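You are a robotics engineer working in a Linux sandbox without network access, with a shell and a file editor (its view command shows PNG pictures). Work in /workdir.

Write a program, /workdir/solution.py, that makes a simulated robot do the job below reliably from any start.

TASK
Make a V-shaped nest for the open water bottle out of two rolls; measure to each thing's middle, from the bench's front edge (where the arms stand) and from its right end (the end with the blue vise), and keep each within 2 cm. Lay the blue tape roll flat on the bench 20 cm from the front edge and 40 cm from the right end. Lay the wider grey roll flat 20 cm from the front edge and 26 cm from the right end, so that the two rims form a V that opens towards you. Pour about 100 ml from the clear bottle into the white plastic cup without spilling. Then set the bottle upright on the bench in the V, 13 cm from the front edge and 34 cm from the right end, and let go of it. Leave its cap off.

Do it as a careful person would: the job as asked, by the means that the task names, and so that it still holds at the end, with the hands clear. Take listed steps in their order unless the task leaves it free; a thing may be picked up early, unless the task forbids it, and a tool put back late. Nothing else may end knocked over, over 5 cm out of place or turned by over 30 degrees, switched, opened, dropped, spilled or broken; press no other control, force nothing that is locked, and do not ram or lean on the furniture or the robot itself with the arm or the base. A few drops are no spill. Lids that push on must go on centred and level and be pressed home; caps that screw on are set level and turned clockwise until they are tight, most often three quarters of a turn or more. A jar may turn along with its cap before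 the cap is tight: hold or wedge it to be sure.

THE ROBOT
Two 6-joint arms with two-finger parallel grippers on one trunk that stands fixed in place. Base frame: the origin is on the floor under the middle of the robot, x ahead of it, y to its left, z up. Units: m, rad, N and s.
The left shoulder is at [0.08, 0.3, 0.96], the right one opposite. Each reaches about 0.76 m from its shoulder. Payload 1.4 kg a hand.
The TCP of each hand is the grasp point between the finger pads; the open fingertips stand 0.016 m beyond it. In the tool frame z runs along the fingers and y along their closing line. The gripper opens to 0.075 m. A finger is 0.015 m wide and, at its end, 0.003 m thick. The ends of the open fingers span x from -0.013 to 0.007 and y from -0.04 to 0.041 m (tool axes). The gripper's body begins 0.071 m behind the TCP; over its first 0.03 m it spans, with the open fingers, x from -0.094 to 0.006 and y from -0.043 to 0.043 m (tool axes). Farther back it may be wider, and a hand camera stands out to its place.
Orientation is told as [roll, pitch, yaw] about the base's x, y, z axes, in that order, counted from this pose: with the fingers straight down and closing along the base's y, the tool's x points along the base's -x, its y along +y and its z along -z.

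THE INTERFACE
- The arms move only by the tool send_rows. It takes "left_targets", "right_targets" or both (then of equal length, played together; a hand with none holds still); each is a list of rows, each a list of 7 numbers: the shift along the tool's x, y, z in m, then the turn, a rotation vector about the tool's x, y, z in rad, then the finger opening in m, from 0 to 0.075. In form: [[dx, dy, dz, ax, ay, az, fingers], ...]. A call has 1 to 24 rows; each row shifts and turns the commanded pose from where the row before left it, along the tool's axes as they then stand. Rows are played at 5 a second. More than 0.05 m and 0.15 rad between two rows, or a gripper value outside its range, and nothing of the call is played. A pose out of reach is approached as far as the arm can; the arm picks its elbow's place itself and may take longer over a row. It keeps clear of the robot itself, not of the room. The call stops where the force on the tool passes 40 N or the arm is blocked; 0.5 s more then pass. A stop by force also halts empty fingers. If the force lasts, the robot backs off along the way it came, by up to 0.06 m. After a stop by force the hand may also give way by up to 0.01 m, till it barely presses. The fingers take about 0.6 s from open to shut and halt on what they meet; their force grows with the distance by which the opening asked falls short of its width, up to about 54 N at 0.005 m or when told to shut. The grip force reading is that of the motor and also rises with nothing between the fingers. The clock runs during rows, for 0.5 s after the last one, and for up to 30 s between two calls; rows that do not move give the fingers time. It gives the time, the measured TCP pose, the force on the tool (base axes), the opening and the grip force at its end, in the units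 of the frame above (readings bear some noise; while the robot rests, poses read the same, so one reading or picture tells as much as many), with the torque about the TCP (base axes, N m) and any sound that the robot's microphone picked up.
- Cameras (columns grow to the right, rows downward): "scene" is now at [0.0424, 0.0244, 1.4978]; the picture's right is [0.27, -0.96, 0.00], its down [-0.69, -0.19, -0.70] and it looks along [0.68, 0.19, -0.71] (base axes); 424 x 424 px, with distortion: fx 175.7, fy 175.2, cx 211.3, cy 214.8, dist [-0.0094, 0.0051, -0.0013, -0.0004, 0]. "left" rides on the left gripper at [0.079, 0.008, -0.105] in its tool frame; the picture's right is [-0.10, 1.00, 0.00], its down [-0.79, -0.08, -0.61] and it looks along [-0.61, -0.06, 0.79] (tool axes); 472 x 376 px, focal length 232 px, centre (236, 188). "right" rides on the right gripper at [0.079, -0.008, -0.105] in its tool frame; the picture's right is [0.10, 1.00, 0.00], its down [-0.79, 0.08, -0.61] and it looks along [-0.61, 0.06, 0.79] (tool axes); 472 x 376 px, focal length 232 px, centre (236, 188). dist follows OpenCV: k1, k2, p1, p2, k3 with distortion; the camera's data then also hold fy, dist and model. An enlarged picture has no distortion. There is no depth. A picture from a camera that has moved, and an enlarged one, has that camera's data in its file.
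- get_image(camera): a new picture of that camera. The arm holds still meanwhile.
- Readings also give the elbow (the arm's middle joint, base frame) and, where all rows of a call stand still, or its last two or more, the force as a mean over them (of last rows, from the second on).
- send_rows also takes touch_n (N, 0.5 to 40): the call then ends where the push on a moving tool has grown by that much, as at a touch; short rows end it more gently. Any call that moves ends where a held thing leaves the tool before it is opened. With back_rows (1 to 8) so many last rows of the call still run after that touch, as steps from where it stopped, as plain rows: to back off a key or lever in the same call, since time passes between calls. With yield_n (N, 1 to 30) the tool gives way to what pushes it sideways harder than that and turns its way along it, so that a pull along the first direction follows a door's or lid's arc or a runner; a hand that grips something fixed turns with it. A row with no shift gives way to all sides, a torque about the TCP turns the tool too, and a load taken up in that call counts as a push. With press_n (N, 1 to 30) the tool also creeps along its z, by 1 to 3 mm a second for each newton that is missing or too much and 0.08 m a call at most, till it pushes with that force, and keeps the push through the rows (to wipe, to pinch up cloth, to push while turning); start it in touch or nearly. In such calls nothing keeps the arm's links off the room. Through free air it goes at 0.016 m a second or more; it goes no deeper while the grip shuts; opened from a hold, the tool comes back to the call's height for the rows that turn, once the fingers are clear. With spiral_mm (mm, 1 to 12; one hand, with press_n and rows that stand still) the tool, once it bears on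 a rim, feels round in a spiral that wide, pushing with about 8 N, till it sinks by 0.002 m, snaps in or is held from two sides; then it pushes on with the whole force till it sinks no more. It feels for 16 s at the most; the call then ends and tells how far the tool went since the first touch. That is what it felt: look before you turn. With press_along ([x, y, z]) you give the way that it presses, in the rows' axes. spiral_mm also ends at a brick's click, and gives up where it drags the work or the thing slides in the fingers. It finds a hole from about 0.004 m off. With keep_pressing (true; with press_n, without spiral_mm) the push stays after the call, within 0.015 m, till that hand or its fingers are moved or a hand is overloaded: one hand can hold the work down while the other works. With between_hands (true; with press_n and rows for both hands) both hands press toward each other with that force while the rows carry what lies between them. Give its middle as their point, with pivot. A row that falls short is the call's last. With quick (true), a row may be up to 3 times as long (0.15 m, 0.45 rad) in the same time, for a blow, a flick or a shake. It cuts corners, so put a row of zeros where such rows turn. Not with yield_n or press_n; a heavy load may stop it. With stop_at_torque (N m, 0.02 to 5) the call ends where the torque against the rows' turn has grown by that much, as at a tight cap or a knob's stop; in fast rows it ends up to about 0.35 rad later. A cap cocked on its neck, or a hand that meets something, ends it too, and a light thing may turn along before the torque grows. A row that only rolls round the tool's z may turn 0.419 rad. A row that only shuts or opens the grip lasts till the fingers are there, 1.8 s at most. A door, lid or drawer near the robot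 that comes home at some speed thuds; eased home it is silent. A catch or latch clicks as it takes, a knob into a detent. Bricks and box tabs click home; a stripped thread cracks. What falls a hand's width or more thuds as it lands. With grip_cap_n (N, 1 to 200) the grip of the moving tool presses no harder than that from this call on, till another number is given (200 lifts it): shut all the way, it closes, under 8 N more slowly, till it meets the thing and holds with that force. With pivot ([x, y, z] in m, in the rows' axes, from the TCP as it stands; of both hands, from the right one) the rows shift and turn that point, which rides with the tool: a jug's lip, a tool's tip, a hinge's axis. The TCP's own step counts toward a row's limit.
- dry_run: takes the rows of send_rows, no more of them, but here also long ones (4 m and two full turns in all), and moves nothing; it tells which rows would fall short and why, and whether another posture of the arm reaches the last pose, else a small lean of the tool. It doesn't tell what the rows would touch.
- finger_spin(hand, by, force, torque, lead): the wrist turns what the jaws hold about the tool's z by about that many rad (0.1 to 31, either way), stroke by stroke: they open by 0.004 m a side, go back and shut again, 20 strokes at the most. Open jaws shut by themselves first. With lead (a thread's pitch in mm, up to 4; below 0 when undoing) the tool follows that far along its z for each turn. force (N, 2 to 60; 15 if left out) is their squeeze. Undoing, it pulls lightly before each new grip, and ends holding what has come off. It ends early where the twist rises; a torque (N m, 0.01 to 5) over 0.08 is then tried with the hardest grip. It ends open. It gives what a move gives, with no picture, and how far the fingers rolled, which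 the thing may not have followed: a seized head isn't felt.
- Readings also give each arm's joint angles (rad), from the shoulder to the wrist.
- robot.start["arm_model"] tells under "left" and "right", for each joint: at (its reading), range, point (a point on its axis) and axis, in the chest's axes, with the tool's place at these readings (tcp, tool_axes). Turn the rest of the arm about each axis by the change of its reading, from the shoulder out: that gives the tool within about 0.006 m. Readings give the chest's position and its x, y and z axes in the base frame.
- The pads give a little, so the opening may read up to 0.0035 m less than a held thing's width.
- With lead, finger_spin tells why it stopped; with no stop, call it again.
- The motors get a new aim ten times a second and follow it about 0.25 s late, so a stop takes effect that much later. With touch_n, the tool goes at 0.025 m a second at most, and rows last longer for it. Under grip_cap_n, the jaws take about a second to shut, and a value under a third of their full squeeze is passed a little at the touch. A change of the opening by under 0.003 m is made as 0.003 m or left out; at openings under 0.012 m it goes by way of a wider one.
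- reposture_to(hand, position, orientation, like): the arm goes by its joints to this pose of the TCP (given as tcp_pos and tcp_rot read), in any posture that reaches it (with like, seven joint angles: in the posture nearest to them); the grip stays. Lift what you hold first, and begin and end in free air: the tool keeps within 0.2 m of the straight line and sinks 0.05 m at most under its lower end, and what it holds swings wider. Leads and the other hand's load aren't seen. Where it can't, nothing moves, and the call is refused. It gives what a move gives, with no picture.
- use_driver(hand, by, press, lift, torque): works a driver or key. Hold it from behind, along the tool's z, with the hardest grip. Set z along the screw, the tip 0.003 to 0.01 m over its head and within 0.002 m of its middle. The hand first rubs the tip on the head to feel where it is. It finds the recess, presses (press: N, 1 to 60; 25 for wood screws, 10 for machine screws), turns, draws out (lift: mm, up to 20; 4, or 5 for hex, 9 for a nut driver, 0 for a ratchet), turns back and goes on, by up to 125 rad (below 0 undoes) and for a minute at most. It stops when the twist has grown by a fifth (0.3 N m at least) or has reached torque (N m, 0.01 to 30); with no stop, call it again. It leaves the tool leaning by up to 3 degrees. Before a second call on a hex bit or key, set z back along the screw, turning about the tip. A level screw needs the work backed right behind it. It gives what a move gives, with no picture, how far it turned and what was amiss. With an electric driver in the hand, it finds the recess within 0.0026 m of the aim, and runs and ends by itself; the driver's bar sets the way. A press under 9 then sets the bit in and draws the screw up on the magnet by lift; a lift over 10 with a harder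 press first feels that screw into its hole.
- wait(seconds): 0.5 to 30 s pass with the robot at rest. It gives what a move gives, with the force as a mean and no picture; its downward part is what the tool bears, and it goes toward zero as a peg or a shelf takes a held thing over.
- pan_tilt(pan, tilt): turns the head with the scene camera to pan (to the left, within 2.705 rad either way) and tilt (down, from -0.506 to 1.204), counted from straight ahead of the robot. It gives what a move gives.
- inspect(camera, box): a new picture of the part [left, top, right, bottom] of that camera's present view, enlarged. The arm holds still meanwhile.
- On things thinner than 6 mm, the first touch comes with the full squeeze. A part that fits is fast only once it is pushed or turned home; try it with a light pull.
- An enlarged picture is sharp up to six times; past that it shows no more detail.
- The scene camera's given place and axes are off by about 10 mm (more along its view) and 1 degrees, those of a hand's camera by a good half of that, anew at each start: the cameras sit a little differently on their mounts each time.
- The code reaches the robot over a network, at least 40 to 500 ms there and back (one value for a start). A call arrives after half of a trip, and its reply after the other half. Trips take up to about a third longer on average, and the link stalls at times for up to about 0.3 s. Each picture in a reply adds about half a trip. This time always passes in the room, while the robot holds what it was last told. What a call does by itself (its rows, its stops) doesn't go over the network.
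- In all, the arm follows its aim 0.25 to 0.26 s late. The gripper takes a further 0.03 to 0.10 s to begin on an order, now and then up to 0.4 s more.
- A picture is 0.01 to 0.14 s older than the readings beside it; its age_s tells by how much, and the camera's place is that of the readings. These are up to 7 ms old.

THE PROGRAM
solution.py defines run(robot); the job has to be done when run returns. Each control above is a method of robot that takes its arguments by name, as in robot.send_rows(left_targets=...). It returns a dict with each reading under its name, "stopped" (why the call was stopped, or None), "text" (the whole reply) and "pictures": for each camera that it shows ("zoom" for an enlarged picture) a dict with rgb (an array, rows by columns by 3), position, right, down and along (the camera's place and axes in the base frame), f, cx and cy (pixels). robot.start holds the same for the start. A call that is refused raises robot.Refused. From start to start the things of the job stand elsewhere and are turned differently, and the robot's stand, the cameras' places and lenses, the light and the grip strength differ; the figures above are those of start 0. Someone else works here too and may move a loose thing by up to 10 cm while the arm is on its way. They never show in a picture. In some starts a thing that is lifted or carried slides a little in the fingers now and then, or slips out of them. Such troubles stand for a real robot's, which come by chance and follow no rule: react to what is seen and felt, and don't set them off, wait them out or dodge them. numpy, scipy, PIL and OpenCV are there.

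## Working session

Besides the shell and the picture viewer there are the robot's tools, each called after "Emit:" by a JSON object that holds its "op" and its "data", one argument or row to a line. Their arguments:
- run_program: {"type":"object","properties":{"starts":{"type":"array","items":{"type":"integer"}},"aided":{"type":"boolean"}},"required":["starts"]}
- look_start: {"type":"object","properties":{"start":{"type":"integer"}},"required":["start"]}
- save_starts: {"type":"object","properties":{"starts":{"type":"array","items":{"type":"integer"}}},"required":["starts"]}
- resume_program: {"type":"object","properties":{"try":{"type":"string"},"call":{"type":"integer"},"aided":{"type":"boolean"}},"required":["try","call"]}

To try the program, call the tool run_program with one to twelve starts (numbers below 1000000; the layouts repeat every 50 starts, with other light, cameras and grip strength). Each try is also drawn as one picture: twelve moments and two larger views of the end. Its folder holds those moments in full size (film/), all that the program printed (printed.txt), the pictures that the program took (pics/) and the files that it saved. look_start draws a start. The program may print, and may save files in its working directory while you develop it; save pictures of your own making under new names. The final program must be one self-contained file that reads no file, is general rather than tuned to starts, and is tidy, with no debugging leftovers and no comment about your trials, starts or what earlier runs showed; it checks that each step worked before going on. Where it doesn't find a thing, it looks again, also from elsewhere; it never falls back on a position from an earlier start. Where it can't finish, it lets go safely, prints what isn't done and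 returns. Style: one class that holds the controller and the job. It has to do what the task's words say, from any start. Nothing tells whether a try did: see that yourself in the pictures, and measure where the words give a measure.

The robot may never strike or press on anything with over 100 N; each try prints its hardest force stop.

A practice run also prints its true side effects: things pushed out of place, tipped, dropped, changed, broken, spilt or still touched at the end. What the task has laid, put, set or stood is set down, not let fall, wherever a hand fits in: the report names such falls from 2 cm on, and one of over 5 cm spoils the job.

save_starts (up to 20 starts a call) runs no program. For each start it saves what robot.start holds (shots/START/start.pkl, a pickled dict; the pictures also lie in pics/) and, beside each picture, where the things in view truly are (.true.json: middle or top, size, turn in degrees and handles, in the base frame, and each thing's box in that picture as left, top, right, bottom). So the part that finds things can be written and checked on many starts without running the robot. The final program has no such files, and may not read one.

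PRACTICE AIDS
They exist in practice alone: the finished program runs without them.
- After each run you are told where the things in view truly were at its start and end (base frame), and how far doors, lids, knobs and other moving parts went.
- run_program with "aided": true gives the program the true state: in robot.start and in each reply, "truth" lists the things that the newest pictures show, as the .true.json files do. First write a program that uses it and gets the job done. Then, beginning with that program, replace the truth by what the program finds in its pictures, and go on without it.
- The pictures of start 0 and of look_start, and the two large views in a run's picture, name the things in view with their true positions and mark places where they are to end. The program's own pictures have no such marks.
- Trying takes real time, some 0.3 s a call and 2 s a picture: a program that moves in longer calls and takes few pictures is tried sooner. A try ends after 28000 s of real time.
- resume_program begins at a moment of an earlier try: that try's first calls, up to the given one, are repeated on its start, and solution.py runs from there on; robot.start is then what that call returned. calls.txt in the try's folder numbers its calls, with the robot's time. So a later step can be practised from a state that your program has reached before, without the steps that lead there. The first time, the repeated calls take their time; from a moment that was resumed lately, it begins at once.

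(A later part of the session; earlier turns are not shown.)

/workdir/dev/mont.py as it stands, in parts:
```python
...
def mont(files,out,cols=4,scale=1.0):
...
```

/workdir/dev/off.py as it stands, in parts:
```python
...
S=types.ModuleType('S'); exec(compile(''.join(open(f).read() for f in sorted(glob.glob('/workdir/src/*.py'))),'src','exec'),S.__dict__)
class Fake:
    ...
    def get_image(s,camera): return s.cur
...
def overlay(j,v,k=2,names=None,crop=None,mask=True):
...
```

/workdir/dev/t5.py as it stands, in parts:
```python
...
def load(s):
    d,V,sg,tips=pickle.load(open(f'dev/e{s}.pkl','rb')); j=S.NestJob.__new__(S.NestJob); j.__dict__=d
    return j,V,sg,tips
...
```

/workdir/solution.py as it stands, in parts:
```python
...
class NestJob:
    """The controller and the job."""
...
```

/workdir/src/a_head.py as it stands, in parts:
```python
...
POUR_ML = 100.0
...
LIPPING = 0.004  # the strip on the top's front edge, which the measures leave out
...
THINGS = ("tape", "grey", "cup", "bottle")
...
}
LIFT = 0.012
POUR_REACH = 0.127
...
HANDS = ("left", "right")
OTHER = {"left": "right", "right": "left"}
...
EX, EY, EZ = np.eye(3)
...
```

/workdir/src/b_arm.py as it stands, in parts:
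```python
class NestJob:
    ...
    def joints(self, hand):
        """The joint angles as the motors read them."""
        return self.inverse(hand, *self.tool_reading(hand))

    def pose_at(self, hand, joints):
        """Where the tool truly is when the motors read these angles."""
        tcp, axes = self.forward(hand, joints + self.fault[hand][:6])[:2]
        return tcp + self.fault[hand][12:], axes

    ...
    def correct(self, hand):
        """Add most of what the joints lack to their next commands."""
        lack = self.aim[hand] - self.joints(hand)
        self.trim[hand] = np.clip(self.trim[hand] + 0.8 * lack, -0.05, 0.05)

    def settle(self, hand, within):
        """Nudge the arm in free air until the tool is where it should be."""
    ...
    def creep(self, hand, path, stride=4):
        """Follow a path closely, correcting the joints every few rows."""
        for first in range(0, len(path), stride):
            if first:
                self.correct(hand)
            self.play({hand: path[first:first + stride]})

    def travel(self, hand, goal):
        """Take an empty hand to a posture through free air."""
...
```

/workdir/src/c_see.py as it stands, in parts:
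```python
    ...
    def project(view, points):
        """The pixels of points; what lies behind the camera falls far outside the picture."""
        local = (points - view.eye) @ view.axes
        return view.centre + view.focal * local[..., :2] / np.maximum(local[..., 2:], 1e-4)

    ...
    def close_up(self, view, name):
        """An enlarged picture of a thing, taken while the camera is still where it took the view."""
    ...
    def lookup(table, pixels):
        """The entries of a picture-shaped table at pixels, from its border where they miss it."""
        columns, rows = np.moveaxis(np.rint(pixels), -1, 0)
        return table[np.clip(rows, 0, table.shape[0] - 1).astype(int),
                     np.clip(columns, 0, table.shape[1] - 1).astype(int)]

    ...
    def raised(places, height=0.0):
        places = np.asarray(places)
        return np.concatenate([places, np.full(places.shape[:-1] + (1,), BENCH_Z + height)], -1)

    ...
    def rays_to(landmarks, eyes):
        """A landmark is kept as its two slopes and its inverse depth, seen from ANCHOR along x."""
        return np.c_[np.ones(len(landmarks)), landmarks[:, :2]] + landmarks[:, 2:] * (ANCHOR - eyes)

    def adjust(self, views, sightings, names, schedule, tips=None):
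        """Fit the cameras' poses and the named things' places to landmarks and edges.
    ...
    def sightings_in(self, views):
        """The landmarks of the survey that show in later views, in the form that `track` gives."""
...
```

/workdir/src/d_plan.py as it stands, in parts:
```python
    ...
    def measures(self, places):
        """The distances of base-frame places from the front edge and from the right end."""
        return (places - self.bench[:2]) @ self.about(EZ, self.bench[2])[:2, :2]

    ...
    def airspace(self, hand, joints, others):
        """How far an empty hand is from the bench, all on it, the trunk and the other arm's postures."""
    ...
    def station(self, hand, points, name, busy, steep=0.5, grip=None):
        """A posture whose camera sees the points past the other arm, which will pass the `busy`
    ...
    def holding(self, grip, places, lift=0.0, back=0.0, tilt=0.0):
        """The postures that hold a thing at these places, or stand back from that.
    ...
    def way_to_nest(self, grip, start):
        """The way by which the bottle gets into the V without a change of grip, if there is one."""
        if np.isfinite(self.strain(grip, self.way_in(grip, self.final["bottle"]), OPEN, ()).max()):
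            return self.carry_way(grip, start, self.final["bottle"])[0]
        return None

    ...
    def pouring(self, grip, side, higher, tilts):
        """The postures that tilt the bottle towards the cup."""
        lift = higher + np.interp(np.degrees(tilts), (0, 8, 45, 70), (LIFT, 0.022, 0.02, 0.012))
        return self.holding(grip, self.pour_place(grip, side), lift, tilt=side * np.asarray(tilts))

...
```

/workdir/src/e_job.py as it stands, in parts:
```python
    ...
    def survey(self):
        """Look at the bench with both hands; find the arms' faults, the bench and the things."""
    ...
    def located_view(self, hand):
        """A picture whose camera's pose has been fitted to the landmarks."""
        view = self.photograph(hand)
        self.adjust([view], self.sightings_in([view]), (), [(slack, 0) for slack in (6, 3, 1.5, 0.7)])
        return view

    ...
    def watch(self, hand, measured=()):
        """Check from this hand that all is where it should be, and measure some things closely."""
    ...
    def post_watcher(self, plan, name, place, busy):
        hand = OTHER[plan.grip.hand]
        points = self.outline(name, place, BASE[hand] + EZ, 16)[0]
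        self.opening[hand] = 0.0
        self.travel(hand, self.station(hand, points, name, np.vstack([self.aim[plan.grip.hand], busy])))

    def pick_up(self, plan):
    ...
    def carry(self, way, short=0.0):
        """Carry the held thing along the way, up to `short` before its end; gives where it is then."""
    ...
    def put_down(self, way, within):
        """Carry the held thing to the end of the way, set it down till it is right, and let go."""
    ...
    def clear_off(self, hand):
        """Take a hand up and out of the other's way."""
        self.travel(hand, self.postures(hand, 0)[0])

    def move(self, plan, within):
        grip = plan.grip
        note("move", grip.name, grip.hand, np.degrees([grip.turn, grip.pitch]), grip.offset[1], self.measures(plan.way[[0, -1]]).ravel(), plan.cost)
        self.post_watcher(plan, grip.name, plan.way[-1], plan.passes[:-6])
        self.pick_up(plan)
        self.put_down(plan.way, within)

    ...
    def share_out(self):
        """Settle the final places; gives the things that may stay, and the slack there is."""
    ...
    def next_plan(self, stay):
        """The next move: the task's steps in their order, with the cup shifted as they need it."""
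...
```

```bash
cd /workdir
cat > src/f_pour.py <<'EOF'

    def water_level(self, empty, close):
        """The height of the water line on the cup's far wall, against a picture of the empty cup."""
        toward = self.place["cup"] - empty.eye[:2]
        angles = np.arctan2(toward[1], toward[0]) + np.linspace(-0.8, 0.8, 41)
        heights = np.arange(CUP_FLOOR - 0.004, 0.06, 0.00025)
        wall = np.stack([np.cos(angles), np.sin(angles), 0 * angles], -1) * CUP_INSIDE
        pixels = np.float32(self.project(empty, self.raised(self.place["cup"]) + wall + heights[:, None, None] * EZ))
        before, now = (np.log(cv2.remap(view.image, pixels, None, cv2.INTER_LINEAR) + 10) for view in (empty, close))
        change = np.median(now - before, axis=1)
        tint = change[:, 1:].mean(1) - change[:, 0]
        step = -ndimage.gaussian_filter1d(tint, 2, order=1) * 5
        note("level", heights[step.argmax()], step.max())
        return heights[step.argmax()] if step.max() > 0.012 else CUP_FLOOR

    def tilt_to(self, plan, start, end, pace=2.5):
        tilts = np.linspace(start, end, int(abs(end - start) / pace) + 2)[1:]
        self.creep(plan.grip.hand, self.pouring(plan.grip, plan.side, plan.higher, np.radians(tilts)), 6)

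    def pour(self, plan):
        """Tilt the bottle step by step while the other hand watches the water rise in the cup."""
        grip = plan.grip
        hand, watcher = grip.hand, OTHER[grip.hand]
        note("pour", hand, np.degrees([grip.turn, grip.pitch]), plan.side, plan.higher, plan.finishes)
        floor = self.raised(self.place["cup"] + 0.036 * np.array([np.cos(np.arange(12) * np.pi / 6), np.sin(np.arange(12) * np.pi / 6)]).T, 0.03)
        self.opening[watcher] = 0.0
        self.travel(watcher, self.station(watcher, floor, "cup", np.vstack([self.aim[hand], plan.passes]), 0.8, grip))
        self.pick_up(plan)
        self.carry(plan.way)
        self.watch(watcher, ["cup"])
        tilt = 50.0
        self.tilt_to(plan, 0.0, tilt)
        self.settle(hand, 0.002)
        view = self.watch(watcher, ["cup"])
        empty = view.close_ups["cup"]
        self.robot.get_image(camera=hand)
        while self.poured < POUR_ML - 7 and tilt < 92:
            step = np.clip((POUR_ML - self.poured) / 35, 0.4, 2.5)
            self.tilt_to(plan, tilt, tilt + step)
            self.correct(hand)
            tilt += step
            self.reading = self.robot.wait(seconds=1.5)
            level = self.water_level(empty, self.close_up(view, "cup"))
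            self.poured = 1e6 * np.pi * CUP_INSIDE ** 2 * (level - CUP_FLOOR)
            note("tilt", tilt, self.poured)
        self.tilt_to(plan, tilt, 0.0, 4)
        self.water_level(empty, self.close_up(view, "cup"))
        self.poured = max(self.poured, 1)
        self.place["bottle"] = plan.way[-1]
        self.share_out()
        way = self.way_to_nest(grip, plan.way[-1])
        if way is None:
            way = plan.way[-1:]
        self.post_watcher(plan, "bottle", way[-1], self.holding(grip, way, LIFT))
        self.put_down(way, 0.003)

    def work(self):
        self.survey()
        note("places", {name: self.measures(place) - [LIPPING, 0] for name, place in self.place.items()})
        for _ in range(12):
            stay, slack = self.share_out()
            if len(stay) == len(THINGS):
                break
            plan = self.next_plan(stay)
            if not plan:
                raise LookupError("no way was found to go on")
            if self.airspace(plan.grip.hand, self.aim[plan.grip.hand], self.aim[OTHER[plan.grip.hand]]) < 0.02:
                self.clear_off(plan.grip.hand)
            if hasattr(plan, "side"):
                self.pour(plan)
            else:
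                exact = np.linalg.norm(plan.way[-1] - self.final[plan.grip.name]) < 0.001
                self.move(plan, np.clip(slack / 2, 0.0007, 0.003) if exact else 0.008)
        for hand in HANDS:
            self.clear_off(hand)
        note("places", {name: self.measures(place) - [LIPPING, 0] for name, place in self.place.items()})
EOF
sed -i 's/^LIFT = 0.012/CUP_FLOOR, CUP_INSIDE = 0.003, 0.038\nLIFT = 0.012/' src/a_head.py
cat > dev/rec.py <<'EOF'


# ---- dev recorder
import pickle as _pk, traceback as _tb, copy as _cp
_R=[None]; _QUIET=("watch","width","level","tilt")
def _f(a):
    if isinstance(a,dict): return ' '.join('%s=%s'%(k,_f(v)) for k,v in a.items())
    if isinstance(a,np.ndarray): return str((a*1000).round(1).tolist() if np.abs(a).max()<1 else a.round(1).tolist()).replace(' ','')
    return '%.4g'%a if isinstance(a,(float,np.floating)) else str(a)
def note(*a):
    t='%d %s'%(len(_R[0].log)-1,' '.join(map(_f,a))); _R[0].notes.append(t)
class _Rec:
    def __init__(s, r): s.r=r; s.start=r.start; s.Refused=r.Refused; s.log=[('start',{},r.start)]; s.notes=[]; s.job=None; s.states={}
    def __getattr__(s, n):
        def f(**k):
            a=getattr(s.r,n)(**k); s.log.append((n,k,a))
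            j=s.job; s.states[len(s.log)-1]=_cp.deepcopy({x:getattr(j,x,None) for x in ('aim','command','trim','load','fault','place','held','bench','final','poured')})
            return a
        return f
def run(robot):
    r=_R[0]=_Rec(robot); job=r.job=NestJob(r)
    try: job.work()
    except Exception: print(''.join(_tb.format_exc().splitlines(True)[-7:]))
    finally:
        _pk.dump((r.log,r.notes),open('log.pkl','wb')); open('notes.txt','w').write('\n'.join(r.notes)+'\n')
        _pk.dump((r.states,{k:v for k,v in job.__dict__.items() if k!='robot'}),open('state.pkl','wb'))
EOF
cat > dev/build.sh <<'EOF'
cd /workdir; cat src/*.py dev/rec.py > solution.py; python -c "import ast;ast.parse(open('solution.py').read())"; wc -l solution.py
EOF
sh dev/build.sh
```

```text
1333 solution.py
```

Emit:
{"op": "run_program", "data": {
  "starts": [1,25],
  "aided": true
}}

```text
start 1: the program ran to its end; ended at 207 s after 124 calls; force stops 0; side effects: banding is still touched; picture: runs/011_start1/film.png
truly, at the start (base frame, m): painter's tape roll middle [0.612, 0.301, 0.878], turned -86.0 degrees; main bench top top [0.55, 0.35, 0.86], turned -90.0 degrees; edge banding roll middle [0.573, -0.222, 0.871], turned -88.0 degrees; water bottle middle [0.483, 0.231, 0.966], turned 22.0 degrees; empty mixing cup middle [0.635, 0.147, 0.903], turned -10.0 degrees; moisture meter middle [0.72, -0.257, 0.874], turned -90.0 degrees; oak flooring sample middle [0.55, 0.52, 0.871], turned -90.0 degrees; main bench middle drawer middle [0.601, 0.35, 0.719], slid to 0.0 (shut 0.0, open 0.36); main bench right drawer middle [0.601, -0.077, 0.719], slid to 0.0 (shut 0.0, open 0.36); lid middle [0.65, 0.41, 0.866], turned -90.0 degrees; oak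 filler block middle [0.74, 0.41, 0.88], turned -90.0 degrees
truly, at the end (base frame, m): painter's tape roll middle [0.627, 0.039, 0.878], turned -111.0 degrees; main bench top top [0.55, 0.35, 0.86], turned -90.0 degrees; edge banding roll middle [0.544, -0.269, 0.871], turned -87.0 degrees; water bottle middle [0.465, 0.399, 0.966], turned 45.0 degrees; empty mixing cup middle [0.635, 0.147, 0.903], turned -10.0 degrees; moisture meter middle [0.72, -0.257, 0.874], turned -90.0 degrees; moisture meter button middle [0.72, -0.215, 0.893], slid to -0.0 (shut 0.0, open 0.004); cedar offcut middle [0.875, 0.08, 0.872], turned -90.0 degrees
truly, parts that move: main bench middle drawer slides from 0 (shut) to 360 (open) mm: 0 at the start, 0 to 0 on the way, 0 at the end; main bench right drawer slides from 0 (shut) to 360 (open) mm: 0 at the start, 0 to 0 on the way, 0 at the end; moisture meter button slides from 0 (shut) to 4 (open) mm: -0 at the start, -0 to -0 on the way, -0 at the end
    ~~~~~~~~~~~~^^^^^^
  File "solution.py", line 1113, in pick_up
    self.check_grip()
    ~~~~~~~~~~~~~~~^^
  File "solution.py", line 1122, in check_grip
    raise RuntimeError("the %s is not in the grip" % self.held.name)
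RuntimeError: the grey is not in the grip

start 25: the program ran to its end; ended at 71 s after 36 calls; force stops 0; side effects: tint cup is still touched; picture: runs/011_start25/film.png
truly, at the start (base frame, m): painter's tape roll middle [0.637, 0.31, 0.878], turned 1.0 degrees; main bench top top [0.55, 0.35, 0.86], turned -90.0 degrees; edge banding roll middle [0.599, -0.206, 0.871], turned 171.0 degrees; water bottle middle [0.476, 0.047, 0.966], turned -21.0 degrees; empty mixing cup middle [0.659, 0.083, 0.903], turned 24.0 degrees; oak flooring sample middle [0.55, 0.52, 0.871], turned -90.0 degrees; main bench middle drawer middle [0.601, 0.35, 0.719], slid to 0.0 (shut 0.0, open 0.36); lid middle [0.65, 0.41, 0.866], turned -90.0 degrees; moisture meter middle [0.72, -0.257, 0.874], turned -90.0 degrees; moisture meter button middle [0.72, -0.215, 0.893], slid to -0.0 (shut 0.0, open 0.004); main bench right drawer middle [0.601, -0.077, 0.719], slid to 0.0 (shut 0.0, open 0.36); oak filler block middle [0.74, 0.41, 0.88], turned -90.0 degrees; right cleat screw middle [0.74, 0.57, 0.913], slid to 0.0 (shut 0.0, open 0.02)
truly, at the end (base frame, m): painter's tape roll middle [0.637, 0.31, 0.878], turned 1.0 degrees; edge banding roll middle [0.599, -0.206, 0.871], turned 171.0 degrees; water bottle middle [0.476, 0.047, 0.966], turned -21.0 degrees; empty mixing cup middle [0.673, 0.087, 0.905], turned 29.0 degrees; cedar offcut middle [0.875, 0.08, 0.872], turned -90.0 degrees; bronze puck light middle [0.955, 0.16, 0.868], turned -90.0 degrees; black puck light middle [0.955, 0.245, 0.868], turned -90.0 degrees; oak filler block middle [0.74, 0.41, 0.88], turned -90.0 degrees; lid middle [0.65, 0.41, 0.866], turned -90.0 degrees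; moisture meter button middle [0.72, -0.215, 0.893], slid to -0.0 (shut 0.0, open 0.004); white puck light middle [0.955, 0.33, 0.868], turned -90.0 degrees; brass knob middle [0.84, 0.44, 0.875], turned -90.0 degrees; moisture meter middle [0.72, -0.257, 0.874], turned -90.0 degrees; light tester plug middle [1.068, 0.06, 0.922], turned -90.0 degrees; light tester voltage dial middle [1.08, 0.19, 0.901], turned to 0.0 degrees (shut 0.0, open 60.0); oak flooring sample middle [0.55, 0.52, 0.871], turned -90.0 degrees
truly, parts that move: main bench middle drawer slides from 0 (shut) to 360 (open) mm: 0 at the start, 0 to 0 on the way, 0 at the end; moisture meter button slides from 0 (shut) to 4 (open) mm: -0 at the start, -0 to -0 on the way, -0 at the end; main bench right drawer slides from 0 (shut) to 360 (open) mm: 0 at the start, 0 to 0 on the way, 0 at the end; right cleat screw slides from 0 (shut) to 20 (open) mm: 0 at the start, 0 to 0 on the way, 0 at the end; light tester voltage dial turns from 0 (shut) to 60 (open) degrees: 0 at the start, 0 to 0 on the way, 0 at the end
    ~~~~~~~~~~~~^^^^^^
  File "solution.py", line 1113, in pick_up
    self.check_grip()
    ~~~~~~~~~~~~~~~^^
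  File "solution.py", line 1122, in check_grip
    raise RuntimeError("the %s is not in the grip" % self.held.name)
RuntimeError: the cup is not in the grip
```

```bash
cd /workdir; cat runs/011_start1/notes.txt runs/011_start25/notes.txt; wc -l src/*
```

```text
23 places tape=[189.7,650.5] grey=[151.2,126.4] cup=[215.4,497.7] bottle=[61.9,580.4]
23 move bottle left [0.0,73.0] 0 [65.9,580.4,50.0,750.0] 0.4685
28 watch right tape 0.858 0.8513 [2.0,-2.0]
28 watch right cup 0.6686 0.6577 [-4.0,-2.0]
28 watch right bottle 0.7787 0.7744 [-2.0,-2.0]
29 sight bottle 28 0.477 0.8235 [0.1,-1.3] [-1.4,0.1,-3.1]
39 width 0.0624
40 width 0.0624
46 width 0.0624
55 watch right tape 0.8592 0.8528 [0.0,-6.0]
56 watch right cup 0.6498 0.6498 [-4.0,-4.0]
57 watch right bottle 0.5706 0.5706 [-6.0,-6.0]
58 miss [3.5,2.9] 0.008
64 watch right tape 0.8609 0.8609 [0.0,0.0]
64 watch right cup 0.6505 0.6453 [-2.0,0.0]
64 watch right bottle 0.6578 0.6482 [0.0,-2.0]
65 move tape left [-12.0,42.0] -0.047 [194.9,648.7,207.3,390.0] 0.9188
70 watch right tape 0.7983 0.7949 [-2.0,2.0]
70 watch right grey 0.8852 0.8852 [0.0,0.0]
70 watch right cup 0.6197 0.6195 [2.0,2.0]
70 watch right bottle 0.5292 0.5146 [-2.0,-4.0]
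71 sight tape 14 0.9374 1 [-3.6,1.2] [-0.3,-0.3,-0.4]
76 width 0.0221
79 width 0.0221
92 width 0.0221
102 watch right grey 0.8765 0.8765 [0.0,0.0]
102 watch right cup 0.4662 0.4662 [4.0,0.0]
103 watch right bottle 0.5833 0.5833 [0.0,4.0]
103 miss [0.0,0.0] 0.003
109 watch right tape 0.8775 0.868 [2.0,-2.0]
110 watch right grey 0.876 0.876 [0.0,0.0]
110 watch right bottle 0.617 0.5938 [-4.0,-2.0]
110 move grey right [-12.0,40.0] -0.049 [155.2,126.4,204.8,252.8] 0.5576
115 watch left tape 0.939 0.9266 [-6.0,-4.0]
116 watch left grey 0.8413 0.8136 [-2.0,-2.0]
117 sight grey 12 0.8654 1 [-2.9,-0.0] [-0.8,-0.8,0.6]
124 width 0
23 places tape=[215.9,661.2] grey=[177.5,142.5] cup=[240.4,432.8] bottle=[54.3,396.2]
23 move cup left [0.0,64.0] 0.0395 [244.4,432.8,279.4,457.5] 0.7217
28 watch right cup 0.7116 0.678 [-2.0,0.0]
29 sight cup 35 0.7291 0.6735 [-5.2,-3.7] [0.7,0.4,-5.6]
36 width 0.0152
  112 src/a_head.py
  199 src/b_arm.py
  409 src/c_see.py
  278 src/d_plan.py
  233 src/e_job.py
   76 src/f_pour.py
 1307 total
```

View /workdir/runs/011_start1/film.png

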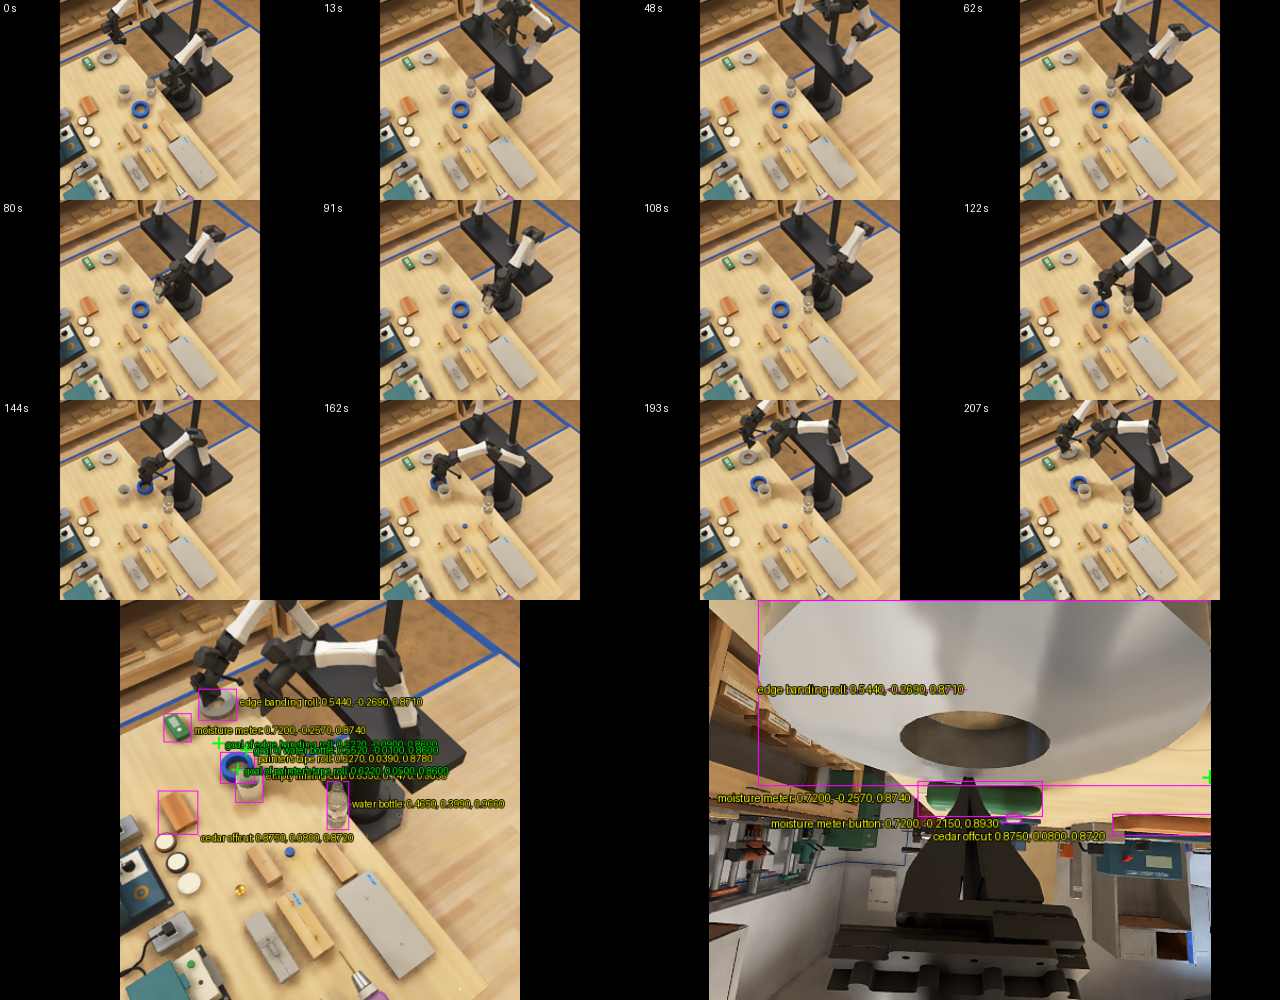

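```bash
cd /workdir; cat > dev/lg.py <<'EOF'
from off import *
import sys
NAMES={"painter's tape roll":'tape','edge banding roll':'grey','water bottle':'bottle','empty mixing cup':'cup'}
class Run:
    def __init__(s,run):
        s.dir=run if '/' in run else glob.glob('/workdir/runs/%s_start%s'%tuple(run.split(':')))[0]
        s.log,s.notes=pickle.load(open(s.dir+'/log.pkl','rb')); s.states,d=pickle.load(open(s.dir+'/state.pkl','rb'))
        s.j=S.NestJob.__new__(S.NestJob); s.j.__dict__=d; s.start=s.log[0][2]
    def at(s,i):
        s.j.__dict__.update({k:v for k,v in pickle.loads(pickle.dumps(s.states[i])).items()}); s.j.reading=[a for n,k,a in s.log[:i+1] if 'left_tcp_pos' in a][-1]; s.j.robot=s; s.i=i; return s.j
    def get_image(s,camera): return s.log[s.i][2]
    def inspect(s,camera,box): s.i+=1; return s.log[s.i][2]
    def view(s,i):
        j=s.at(i); S.note=lambda *a:None; v=j.located_view(s.log[i][1]['camera']); v.rgb=s.log[i][2]['pictures'][v.hand]['rgb']; return j,v
    def truth(s,i): return {NAMES[t['name']]:t for t in (s.log[i][2].get('truth') or []) if t['name'] in NAMES}
    def pic(s,i): return np.ascontiguousarray(list(s.log[i][2]['pictures'].values())[0]['rgb'][::-1,::-1])
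    def show(s,a,b):
        for i in range(a,min(b+1,len(s.log))):
            n,k,r=s.log[i]; j=s.at(i)
            if n in('send_rows','wait'):
                hs=[h for h in S.HANDS if h+'_targets' in k] or ([j.held.hand] if j.held else [])
                for h in hs:
                    p,A=j.pose_at(h,j.joints(h)); pa,Aa=j.pose_at(h,j.aim[h])
                    print(i,'%.1f'%r['clock'],h[0],len(k.get(h+'_targets',[])),'tcp',(np.append(j.measures(p[:2])-[.004,0],p[2]-.86)*1e3).round().astype(int),'err',((p-pa)*1e3).round(1),np.degrees(j.joints(h)-j.aim[h]).round(1),'w %.4f'%r[h+'_gripper_width'],'F',r[h+'_force'],r['stopped'] or '',r.get('sound') or '')
            else: print(i,n,k.get('camera'),{n:(t['centre'],t['tilt']) for n,t in s.truth(i).items()})
if __name__=='__main__': Run(sys.argv[1]).show(int(sys.argv[2]),int(sys.argv[3]))
EOF
python dev/lg.py 011:1 113 124; python dev/lg.py 011:25 26 36; python dev/lg.py 011:1 26 62
```

```text
113 190.3 r 11 tcp [ 76  55 252] err [-2.   1.8 -3.2] [ 0.4 -0.5  1.2 -0.5 -0.4  0.1] w 0.0694 F [-3.6, 1.3, -0.6]  
114 192.6 r 8 tcp [105  78  84] err [-2.1 -1.5 -0.3] [-0.  -0.6  0.9 -0.5 -0.4 -0. ] w 0.0694 F [1.4, -0.8, 2.1]  
115 get_image left {'tape': ([0.627, 0.039, 0.878], 0), 'grey': ([0.573, -0.222, 0.871], 0), 'bottle': ([0.465, 0.399, 0.966], 0), 'cup': ([0.635, 0.147, 0.903], 0)}
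116 inspect left {'tape': ([0.627, 0.039, 0.878], 0), 'grey': ([0.573, -0.222, 0.871], 0), 'bottle': ([0.465, 0.399, 0.966], 0), 'cup': ([0.635, 0.147, 0.903], 0)}
117 get_image right {'tape': ([0.627, 0.039, 0.878], 0), 'grey': ([0.573, -0.222, 0.871], 0), 'bottle': ([0.465, 0.399, 0.966], 0), 'cup': ([0.635, 0.147, 0.903], 0)}
118 197.1 r 8 tcp [144  78  76] err [-0.4  0.3  1.6] [ 0.2 -0.2 -0.1  0.2 -0.4  0. ] w 0.0694 F [-6.3, -0.3, -1.4]  
119 198.2 r 2 tcp [145  78  76] err [0.  0.3 1.7] [ 0.  -0.1 -0.3  0.3  0.1 -0.1] w 0.0694 F [-0.6, 0.8, 0.9]  
120 199.4 r 2 tcp [145  78  75] err [-0.1  0.2  1.4] [-0.  -0.1 -0.2  0.2  0.1 -0.1] w 0.0694 F [-1.3, 1.3, 1.4]  
121 200.8 r 3 tcp [145  77  54] err [ 0.7 -0.3 -1.5] [-0.1  0.2  0.1 -0.3  0.1 -0.1] w 0.0694 F [0.5, 1.6, 1.5]  
122 202.1 r 3 tcp [145  77  39] err [ 0.9 -0.   2. ] [-0.  -0.2  0.1 -0.3  0.1 -0.1] w 0.0694 F [-0.2, 0.2, 2.0]  
123 203.5 r 3 tcp [154  77  38] err [ 9.7 -0.3 19.1] [ 0.  -1.5 -0.3 -1.7 -0.4 -0.1] w 0.0694 F [-0.1, 0.0, 5.2]  
124 207.1 r 6 tcp [156  77  38] err [11.5 -0.9 19. ] [-0.  -1.4 -0.4 -2.2 -0.5 -0.2] w 0.0000 F [-1.9, 0.3, 5.1]  
26 49.2 l 1 tcp [-170  493  557] err [-6.5  0.4  3. ] [-0.1 -0.6 -0.5  0.3  0.1 -0.1] w 0.0400 F [0.6, 0.3, -1.1]  
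27 54.3 l 22 tcp [232 477 137] err [ 0.4 -0.9  0.2] [-0.1  0.   0.  -0.3  0.2 -0.2] w 0.0400 F [-0.4, 0.2, 2.2]  
28 get_image right {'tape': ([0.637, 0.31, 0.878], 0), 'grey': ([0.599, -0.206, 0.871], 0), 'bottle': ([0.476, 0.047, 0.966], 0), 'cup': ([0.659, 0.083, 0.903], 0)}
29 get_image left {'tape': ([0.637, 0.31, 0.878], 0), 'grey': ([0.599, -0.206, 0.871], 0), 'bottle': ([0.476, 0.047, 0.966], 0), 'cup': ([0.659, 0.083, 0.903], 0)}
30 57.6 l 8 tcp [265 461 130] err [0.  0.4 2.7] [ 0.1 -0.3  0.2 -0.2 -0.2  0.1] w 0.0400 F [-7.7, 2.5, -1.4]  
31 58.8 l 2 tcp [264 461 129] err [-0.1 -0.1  2.1] [ 0.  -0.2  0.  -0.1 -0.1  0. ] w 0.0400 F [-6.4, 2.8, -1.1]  
32 59.9 l 2 tcp [265 461 127] err [ 0.9  0.5 -0. ] [-0.   0.3 -0.5  0.3  0.4 -0. ] w 0.0400 F [-4.6, 1.6, -1.1]  
33 61.1 l 3 tcp [264 461 108] err [-0.1  0.1 -0.5] [-0.1  0.1 -0.2  0.3  0.5  0. ] w 0.0400 F [1.2, 0.0, 1.8]  
34 62.5 l 3 tcp [265 460  91] err [-0.  -0.6  1.1] [-0.1 -0.1  0.1 -0.2  0.2 -0. ] w 0.0400 F [-1.3, 0.3, 1.6]  
35 63.8 l 3 tcp [263 461  72] err [-1.4 -0.2  0.1] [-0.1 -0.3  0.6 -0.3  0.   0. ] w 0.0400 F [-1.4, 0.3, 2.4]  
36 70.4 l 6 tcp [265 459  72] err [ 0.9 -1.7  0.2] [-0.1  0.1  0.4 -1.1 -0.  -0.3] w 0.0152 F [-2.4, 1.0, 1.1]  
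26 54.7 l 16 tcp [-80 597 138] err [ 1.3  0.6 -0.1] [ 0.4  0.1  0.1 -0.4 -0.4  0.1] w 0.0749 F [4.1, -0.8, 2.2]  
27 58.0 l 13 tcp [-23 593 129] err [-0.9 -0.1 -0.5] [-0.  -0.2  0.2  0.1 -0.  -0.1] w 0.0749 F [1.9, -0.6, 0.4]  
28 get_image right {'tape': ([0.612, 0.301, 0.878], 0), 'grey': ([0.573, -0.222, 0.871], 0), 'bottle': ([0.483, 0.231, 0.966], 0), 'cup': ([0.635, 0.147, 0.903], 0)}
29 get_image left {'tape': ([0.612, 0.301, 0.878], 0), 'grey': ([0.573, -0.222, 0.871], 0), 'bottle': ([0.483, 0.231, 0.966], 0), 'cup': ([0.635, 0.147, 0.903], 0)}
30 62.1 l 8 tcp [  1 587 101] err [-1.5 -1.1 -3.9] [-0.2  0.3  0.2  0.1  0.1 -0.1] w 0.0749 F [-1.6, 0.6, -0.4]  
31 63.2 l 2 tcp [  4 588 105] err [ 1.5 -0.9  0.1] [-0.1  0.4 -0.3 -0.1 -0.1  0.2] w 0.0749 F [-3.4, 1.1, -0.3]  
32 64.4 l 2 tcp [  4 587 105] err [ 1.5 -1.2  0.2] [-0.2  0.4 -0.3 -0.1 -0.   0.1] w 0.0749 F [1.5, 0.1, -0.6]  
33 65.6 l 2 tcp [  4 588 106] err [ 1.6 -0.3  1.2] [ 0.1  0.2 -0.4  0.  -0.3  0.1] w 0.0749 F [1.9, 0.8, -1.0]  
34 66.7 l 2 tcp [  4 588 109] err [ 1.4 -0.1  4.3] [ 0.1 -0.3 -0.3  0.  -0.2  0.1] w 0.0749 F [1.7, 0.0, 0.2]  
35 67.9 l 2 tcp [  2 589 105] err [-1.   0.2  0.2] [-0.2 -0.3  0.4 -0.4  0.6  0. ] w 0.0749 F [1.2, 0.4, 0.1]  
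36 69.2 l 3 tcp [ 21 586 104] err [-1.   0.2 -1. ] [-0.  -0.1  0.4 -0.4 -0.   0. ] w 0.0749 F [-3.6, 0.0, -0.1]  
37 70.6 l 3 tcp [ 42 581 105] err [-0.6 -1.3 -0.3] [-0.2 -0.1 -0.   0.3  0.1  0. ] w 0.0749 F [-3.9, 0.8, 0.1]  
38 72.0 l 3 tcp [ 62 578 105] err [-0.4 -1.5 -0.5] [-0.3 -0.  -0.2  0.5  0.1  0. ] w 0.0749 F [-3.2, 1.4, 0.6]  
39 74.3 l 6 tcp [ 64 577 108] err [ 1.6 -1.8  3.5] [-0.3  0.  -0.2 -0.6  0.2  0. ] w 0.0624 F [-2.6, -0.2, 1.1]  
40 76.3 l 6 tcp [ 60 579 115] err [-1.7 -0.4 -1.6] [-0.1 -0.2  0.   0.7  0.  -0. ] w 0.0624 F [0.4, 0.6, -6.9]  
41 78.0 l 5 tcp [ 55 621 114] err [-0.5  1.1 -3.2] [ 0.2  0.3 -0.1  0.6 -0.2  0.2] w 0.0624 F [4.6, -1.8, -5.3]  
42 79.8 l 5 tcp [ 52 657 112] err [-3.3 -1.2 -4.9] [-0.2 -0.1  0.7  0.2  0.   0.1] w 0.0624 F [1.8, -0.8, -4.9]  
43 81.6 l 5 tcp [ 56 695 120] err [0.2 0.9 2.9] [-0.1 -0.3 -0.1  0.1  0.4 -0.1] w 0.0624 F [-3.2, -1.5, -4.2]  
44 83.3 l 5 tcp [ 56 726 117] err [-0.3  0.9  0.1] [ 0.1 -0.1 -0.   0.1  0.1  0. ] w 0.0624 F [-1.5, -0.4, -3.8]  
45 85.1 l 5 tcp [ 48 747 116] err [ 0.6  0.2 -0.7] [-0.   0.2  0.  -0.3  0.1  0.1] w 0.0624 F [3.9, 0.0, -4.0]  
46 86.3 l 2 tcp [ 47 750 118] err [0.6 0.4 1.1] [ 0.1  0.  -0.2  0.1 -0.1 -0.1] w 0.0624 F [4.6, -0.4, -5.1]  
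47 87.6 l 3 tcp [ 46 751 111] err [0.2 1.5 0.5] [ 0.2  0.1  0.1 -0.6 -0.1 -0.2] w 0.0624 F [0.1, 0.1, -1.2]  
48 88.8 l 2 tcp [ 46 751 110] err [0.3 0.8 0.2] [ 0.1  0.1  0.2 -0.7 -0.1 -0.1] w 0.0624 F [-0.4, 0.7, -2.8]  
49 89.9 l 2 tcp [ 46 750 110] err [ 0.4 -0.4  0.3] [-0.1  0.1  0.2 -0.6  0.1 -0.1] w 0.0624 F [1.3, 1.7, -4.9]  
50 91.1 l 2 tcp [ 46 750 110] err [ 0.4 -0.   0.3] [ 0.   0.1  0.2 -0.6 -0.1 -0.1] w 0.0624 F [0.2, -0.7, -3.3]  
51 92.3 l 2 tcp [ 46 750 110] err [ 0.4 -0.1  0.3] [ 0.   0.1  0.2 -0.6 -0.2 -0. ] w 0.0624 F [-0.6, 0.3, -5.1]  
52 93.4 l 2 tcp [ 46 750 110] err [0.4 0.5 0.1] [ 0.1  0.1  0.1 -0.4 -0.  -0.1] w 0.0624 F [-1.8, -0.2, -5.6]  
53 94.8 l 3 tcp [ 46 751 110] err [0.3 0.8 5. ] [ 0.1 -0.7 -0.5  1.  -0.1 -0.1] w 0.0624 F [-0.9, -0.5, -1.6]  
54 96.4 l 4 tcp [ 46 750 109] err [0.1 0.3 6.6] [ 0.1 -1.  -0.7  1.4 -0.2  0.1] w 0.0624 F [-3.4, -0.5, 0.4]  
55 get_image right {'tape': ([0.612, 0.301, 0.878], 0), 'grey': ([0.573, -0.222, 0.871], 0), 'bottle': ([0.465, 0.4, 0.967], 1), 'cup': ([0.635, 0.147, 0.903], 0)}
56 inspect right {'tape': ([0.612, 0.301, 0.878], 0), 'grey': ([0.573, -0.222, 0.871], 0), 'bottle': ([0.465, 0.4, 0.967], 1), 'cup': ([0.635, 0.147, 0.903], 0)}
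57 inspect right {'tape': ([0.612, 0.301, 0.878], 0), 'grey': ([0.573, -0.222, 0.871], 0), 'bottle': ([0.465, 0.4, 0.967], 1), 'cup': ([0.635, 0.147, 0.903], 0)}
58 inspect right {'tape': ([0.612, 0.301, 0.878], 0), 'grey': ([0.573, -0.222, 0.871], 0), 'bottle': ([0.465, 0.4, 0.967], 1), 'cup': ([0.635, 0.147, 0.903], 0)}
59 101.8 l 6 tcp [ 46 751 109] err [0.1 0.6 7. ] [ 0.1 -1.  -0.6  1.3 -0.2  0.1] w 0.0749 F [-0.2, -0.6, -0.1]  
60 103.4 l 3 tcp [ 26 747 106] err [-1.   1.4  0.7] [ 0.3 -0.4 -0.8  2.  -0.2  0.1] w 0.0749 F [5.8, 0.7, 0.7]  
61 104.8 l 3 tcp [  7 742 105] err [-0.6  1.4 -0.1] [ 0.3 -0.1 -0.1  0.3 -0.2  0.1] w 0.0749 F [3.0, 0.4, -0.4]  
62 106.1 l 3 tcp [-14 736 106] err [-2.2  1.   1.4] [ 0.3 -0.8  0.3  0.2 -0.2  0.1] w 0.0749 F [2.3, 0.9, 1.2]  
```

```bash
cd /workdir; cat > dev/t11.py <<'EOF'
from lg import *
R=Run('011:1'); out=[]
for i in (28,55,102,115,29,71,117):
    j,v=R.view(i); sg=j.sightings_in([v]); e=j.adjust([v],sg,(),[(.7,0)]); print(i,len(e),np.median(e),np.degrees(v.play))
    im=overlay(j,v,1,mask=False)
    for p,ee in zip(sg[2],e): cv2.circle(im,(471-int(p[0]),375-int(p[1])),2,(0,255,0) if ee<1 else (0,0,255),1)
    out.append(im)
R2=Run('011:25'); j,v=R2.view(29); out.append(overlay(j,v,1,mask=False))
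out+=[R.pic(i) for i in (56,57,58,103)]
mont(out,'pics/a.png',4)
EOF
python dev/t11.py
```

```text
28 62 0.911132070595082 [-0.207  0.267 -0.166 -0.25   0.209  0.218]
55 64 1.0343772471698012 [-0.329  0.21  -0.195 -0.274  0.231  0.316]
102 43 0.49906799819583836 [ 0.232  0.072  0.119 -0.259 -0.276 -0.1  ]
115 82 0.6511650610591875 [ 0.019  0.403 -0.046 -0.064  0.184  0.31 ]
29 28 0.992181548974089 [ 0.001  0.005  0.07   0.038 -0.024 -0.172]
71 14 0.7672950538050181 [ 0.101  0.022  0.022  0.063 -0.289 -0.179]
117 12 0.4782382024456103 [-0.054  0.011  0.048  0.04   0.271  0.167]
```

View /workdir/pics/a.png

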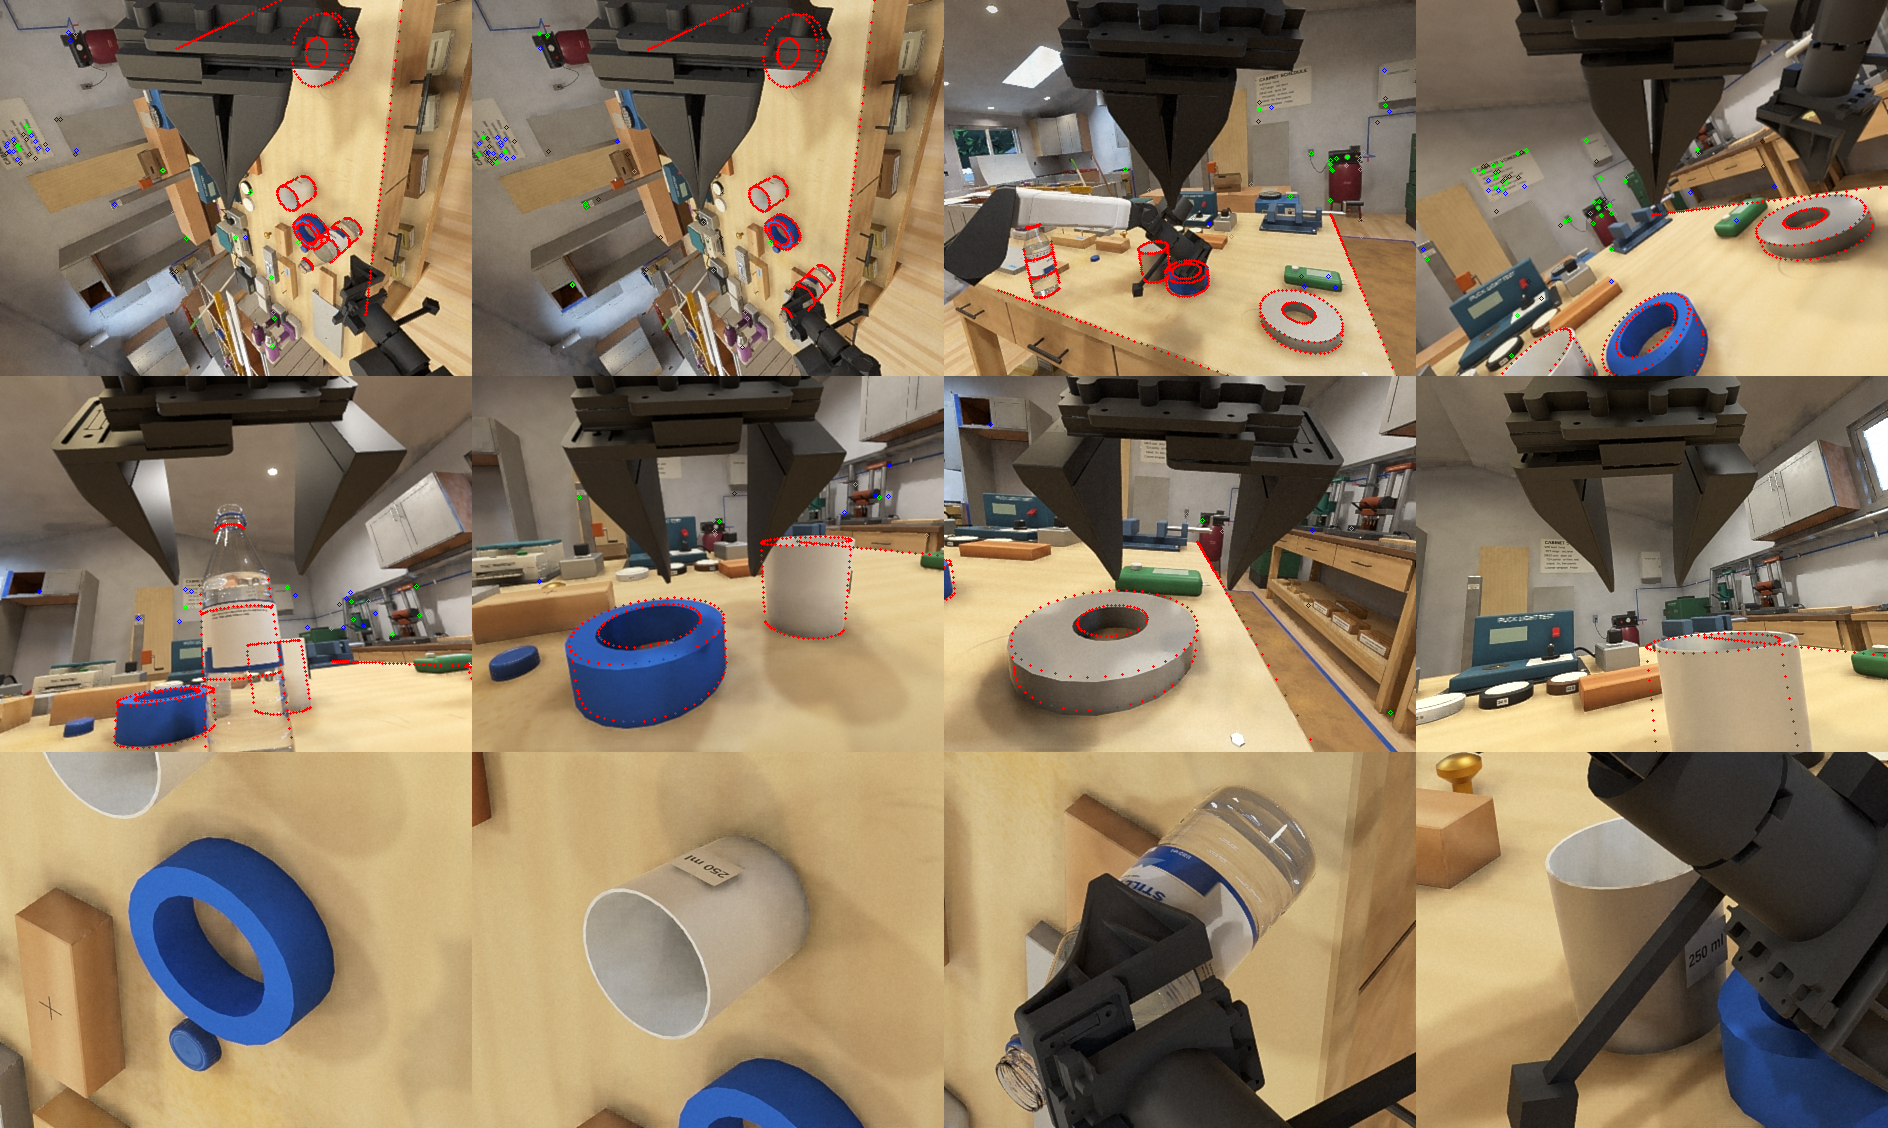

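```bash
cd /workdir; cat > dev/t12.py <<'EOF'
from lg import *
R=Run('011:1'); j=R.j; print(len(j.landmarks),len(j.looks[0]),len(set(j.looks[1])))
P=S.ANCHOR+j.rays_to(j.landmarks,S.ANCHOR)/np.maximum(j.landmarks[:,2:],1e-3); u=np.unique(j.looks[1]); d=np.linalg.norm(P[u]-[.6,0,.86],axis=1); print(np.histogram(d,[0,.4,.7,1,1.5,2.5,5,1e4])[0])
gi=[i for i,l in enumerate(R.log) if l[0]=='get_image']
for i in (gi[2],gi[3],gi[7],28,55,102,115,29,71,117):
    j,v=R.view(i); looks,lm=j.looks
    px=j.project(v,v.eye+j.rays_to(j.landmarks,v.eye)); vis=j.lookup(v.free,px[u]).sum()
    dist=np.linalg.norm(v.spots[:,None]-px[lm],axis=2); al=(dist<10)*(v.looks@looks.T); b=al.argmax(1); s=al.max(1); dd=dist[np.arange(len(b)),b]
    print(i,'spots',len(v.spots),'vis',vis,[(t,int((s>t).sum()),int(((s>t)&(dd<1)).sum()),int(((s>t)&(dd<1)&(np.linalg.norm(P[lm[b]]-[.6,0,.86],axis=1)<1)).sum())) for t in(.95,.9,.85,.8)])
EOF
python dev/t12.py
```

```text
311 965 265
[ 26  30  11   3  45 150   0]
7 spots 1022 vis 171 [(0.95, 84, 49, 3), (0.9, 104, 53, 3), (0.85, 124, 56, 3), (0.8, 150, 57, 3)]
8 spots 774 vis 128 [(0.95, 44, 38, 21), (0.9, 60, 41, 22), (0.85, 75, 43, 22), (0.8, 94, 44, 22)]
14 spots 725 vis 67 [(0.95, 31, 28, 28), (0.9, 35, 29, 29), (0.85, 43, 30, 30), (0.8, 56, 34, 34)]
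28 spots 832 vis 80 [(0.95, 40, 31, 8), (0.9, 61, 32, 8), (0.85, 85, 36, 10), (0.8, 109, 36, 10)]
55 spots 860 vis 81 [(0.95, 36, 28, 10), (0.9, 62, 31, 11), (0.85, 98, 34, 13), (0.8, 118, 35, 13)]
102 spots 665 vis 109 [(0.95, 37, 28, 1), (0.9, 43, 30, 2), (0.85, 59, 31, 2), (0.8, 76, 31, 2)]
115 spots 711 vis 189 [(0.95, 61, 46, 2), (0.9, 82, 52, 4), (0.85, 110, 57, 5), (0.8, 128, 60, 8)]
29 spots 775 vis 225 [(0.95, 10, 6, 0), (0.9, 28, 14, 0), (0.85, 42, 16, 0), (0.8, 69, 16, 0)]
71 spots 565 vis 128 [(0.95, 9, 5, 0), (0.9, 14, 8, 0), (0.85, 21, 10, 0), (0.8, 37, 11, 0)]
117 spots 646 vis 120 [(0.95, 5, 3, 0), (0.9, 12, 8, 0), (0.85, 31, 11, 1), (0.8, 55, 14, 1)]
```

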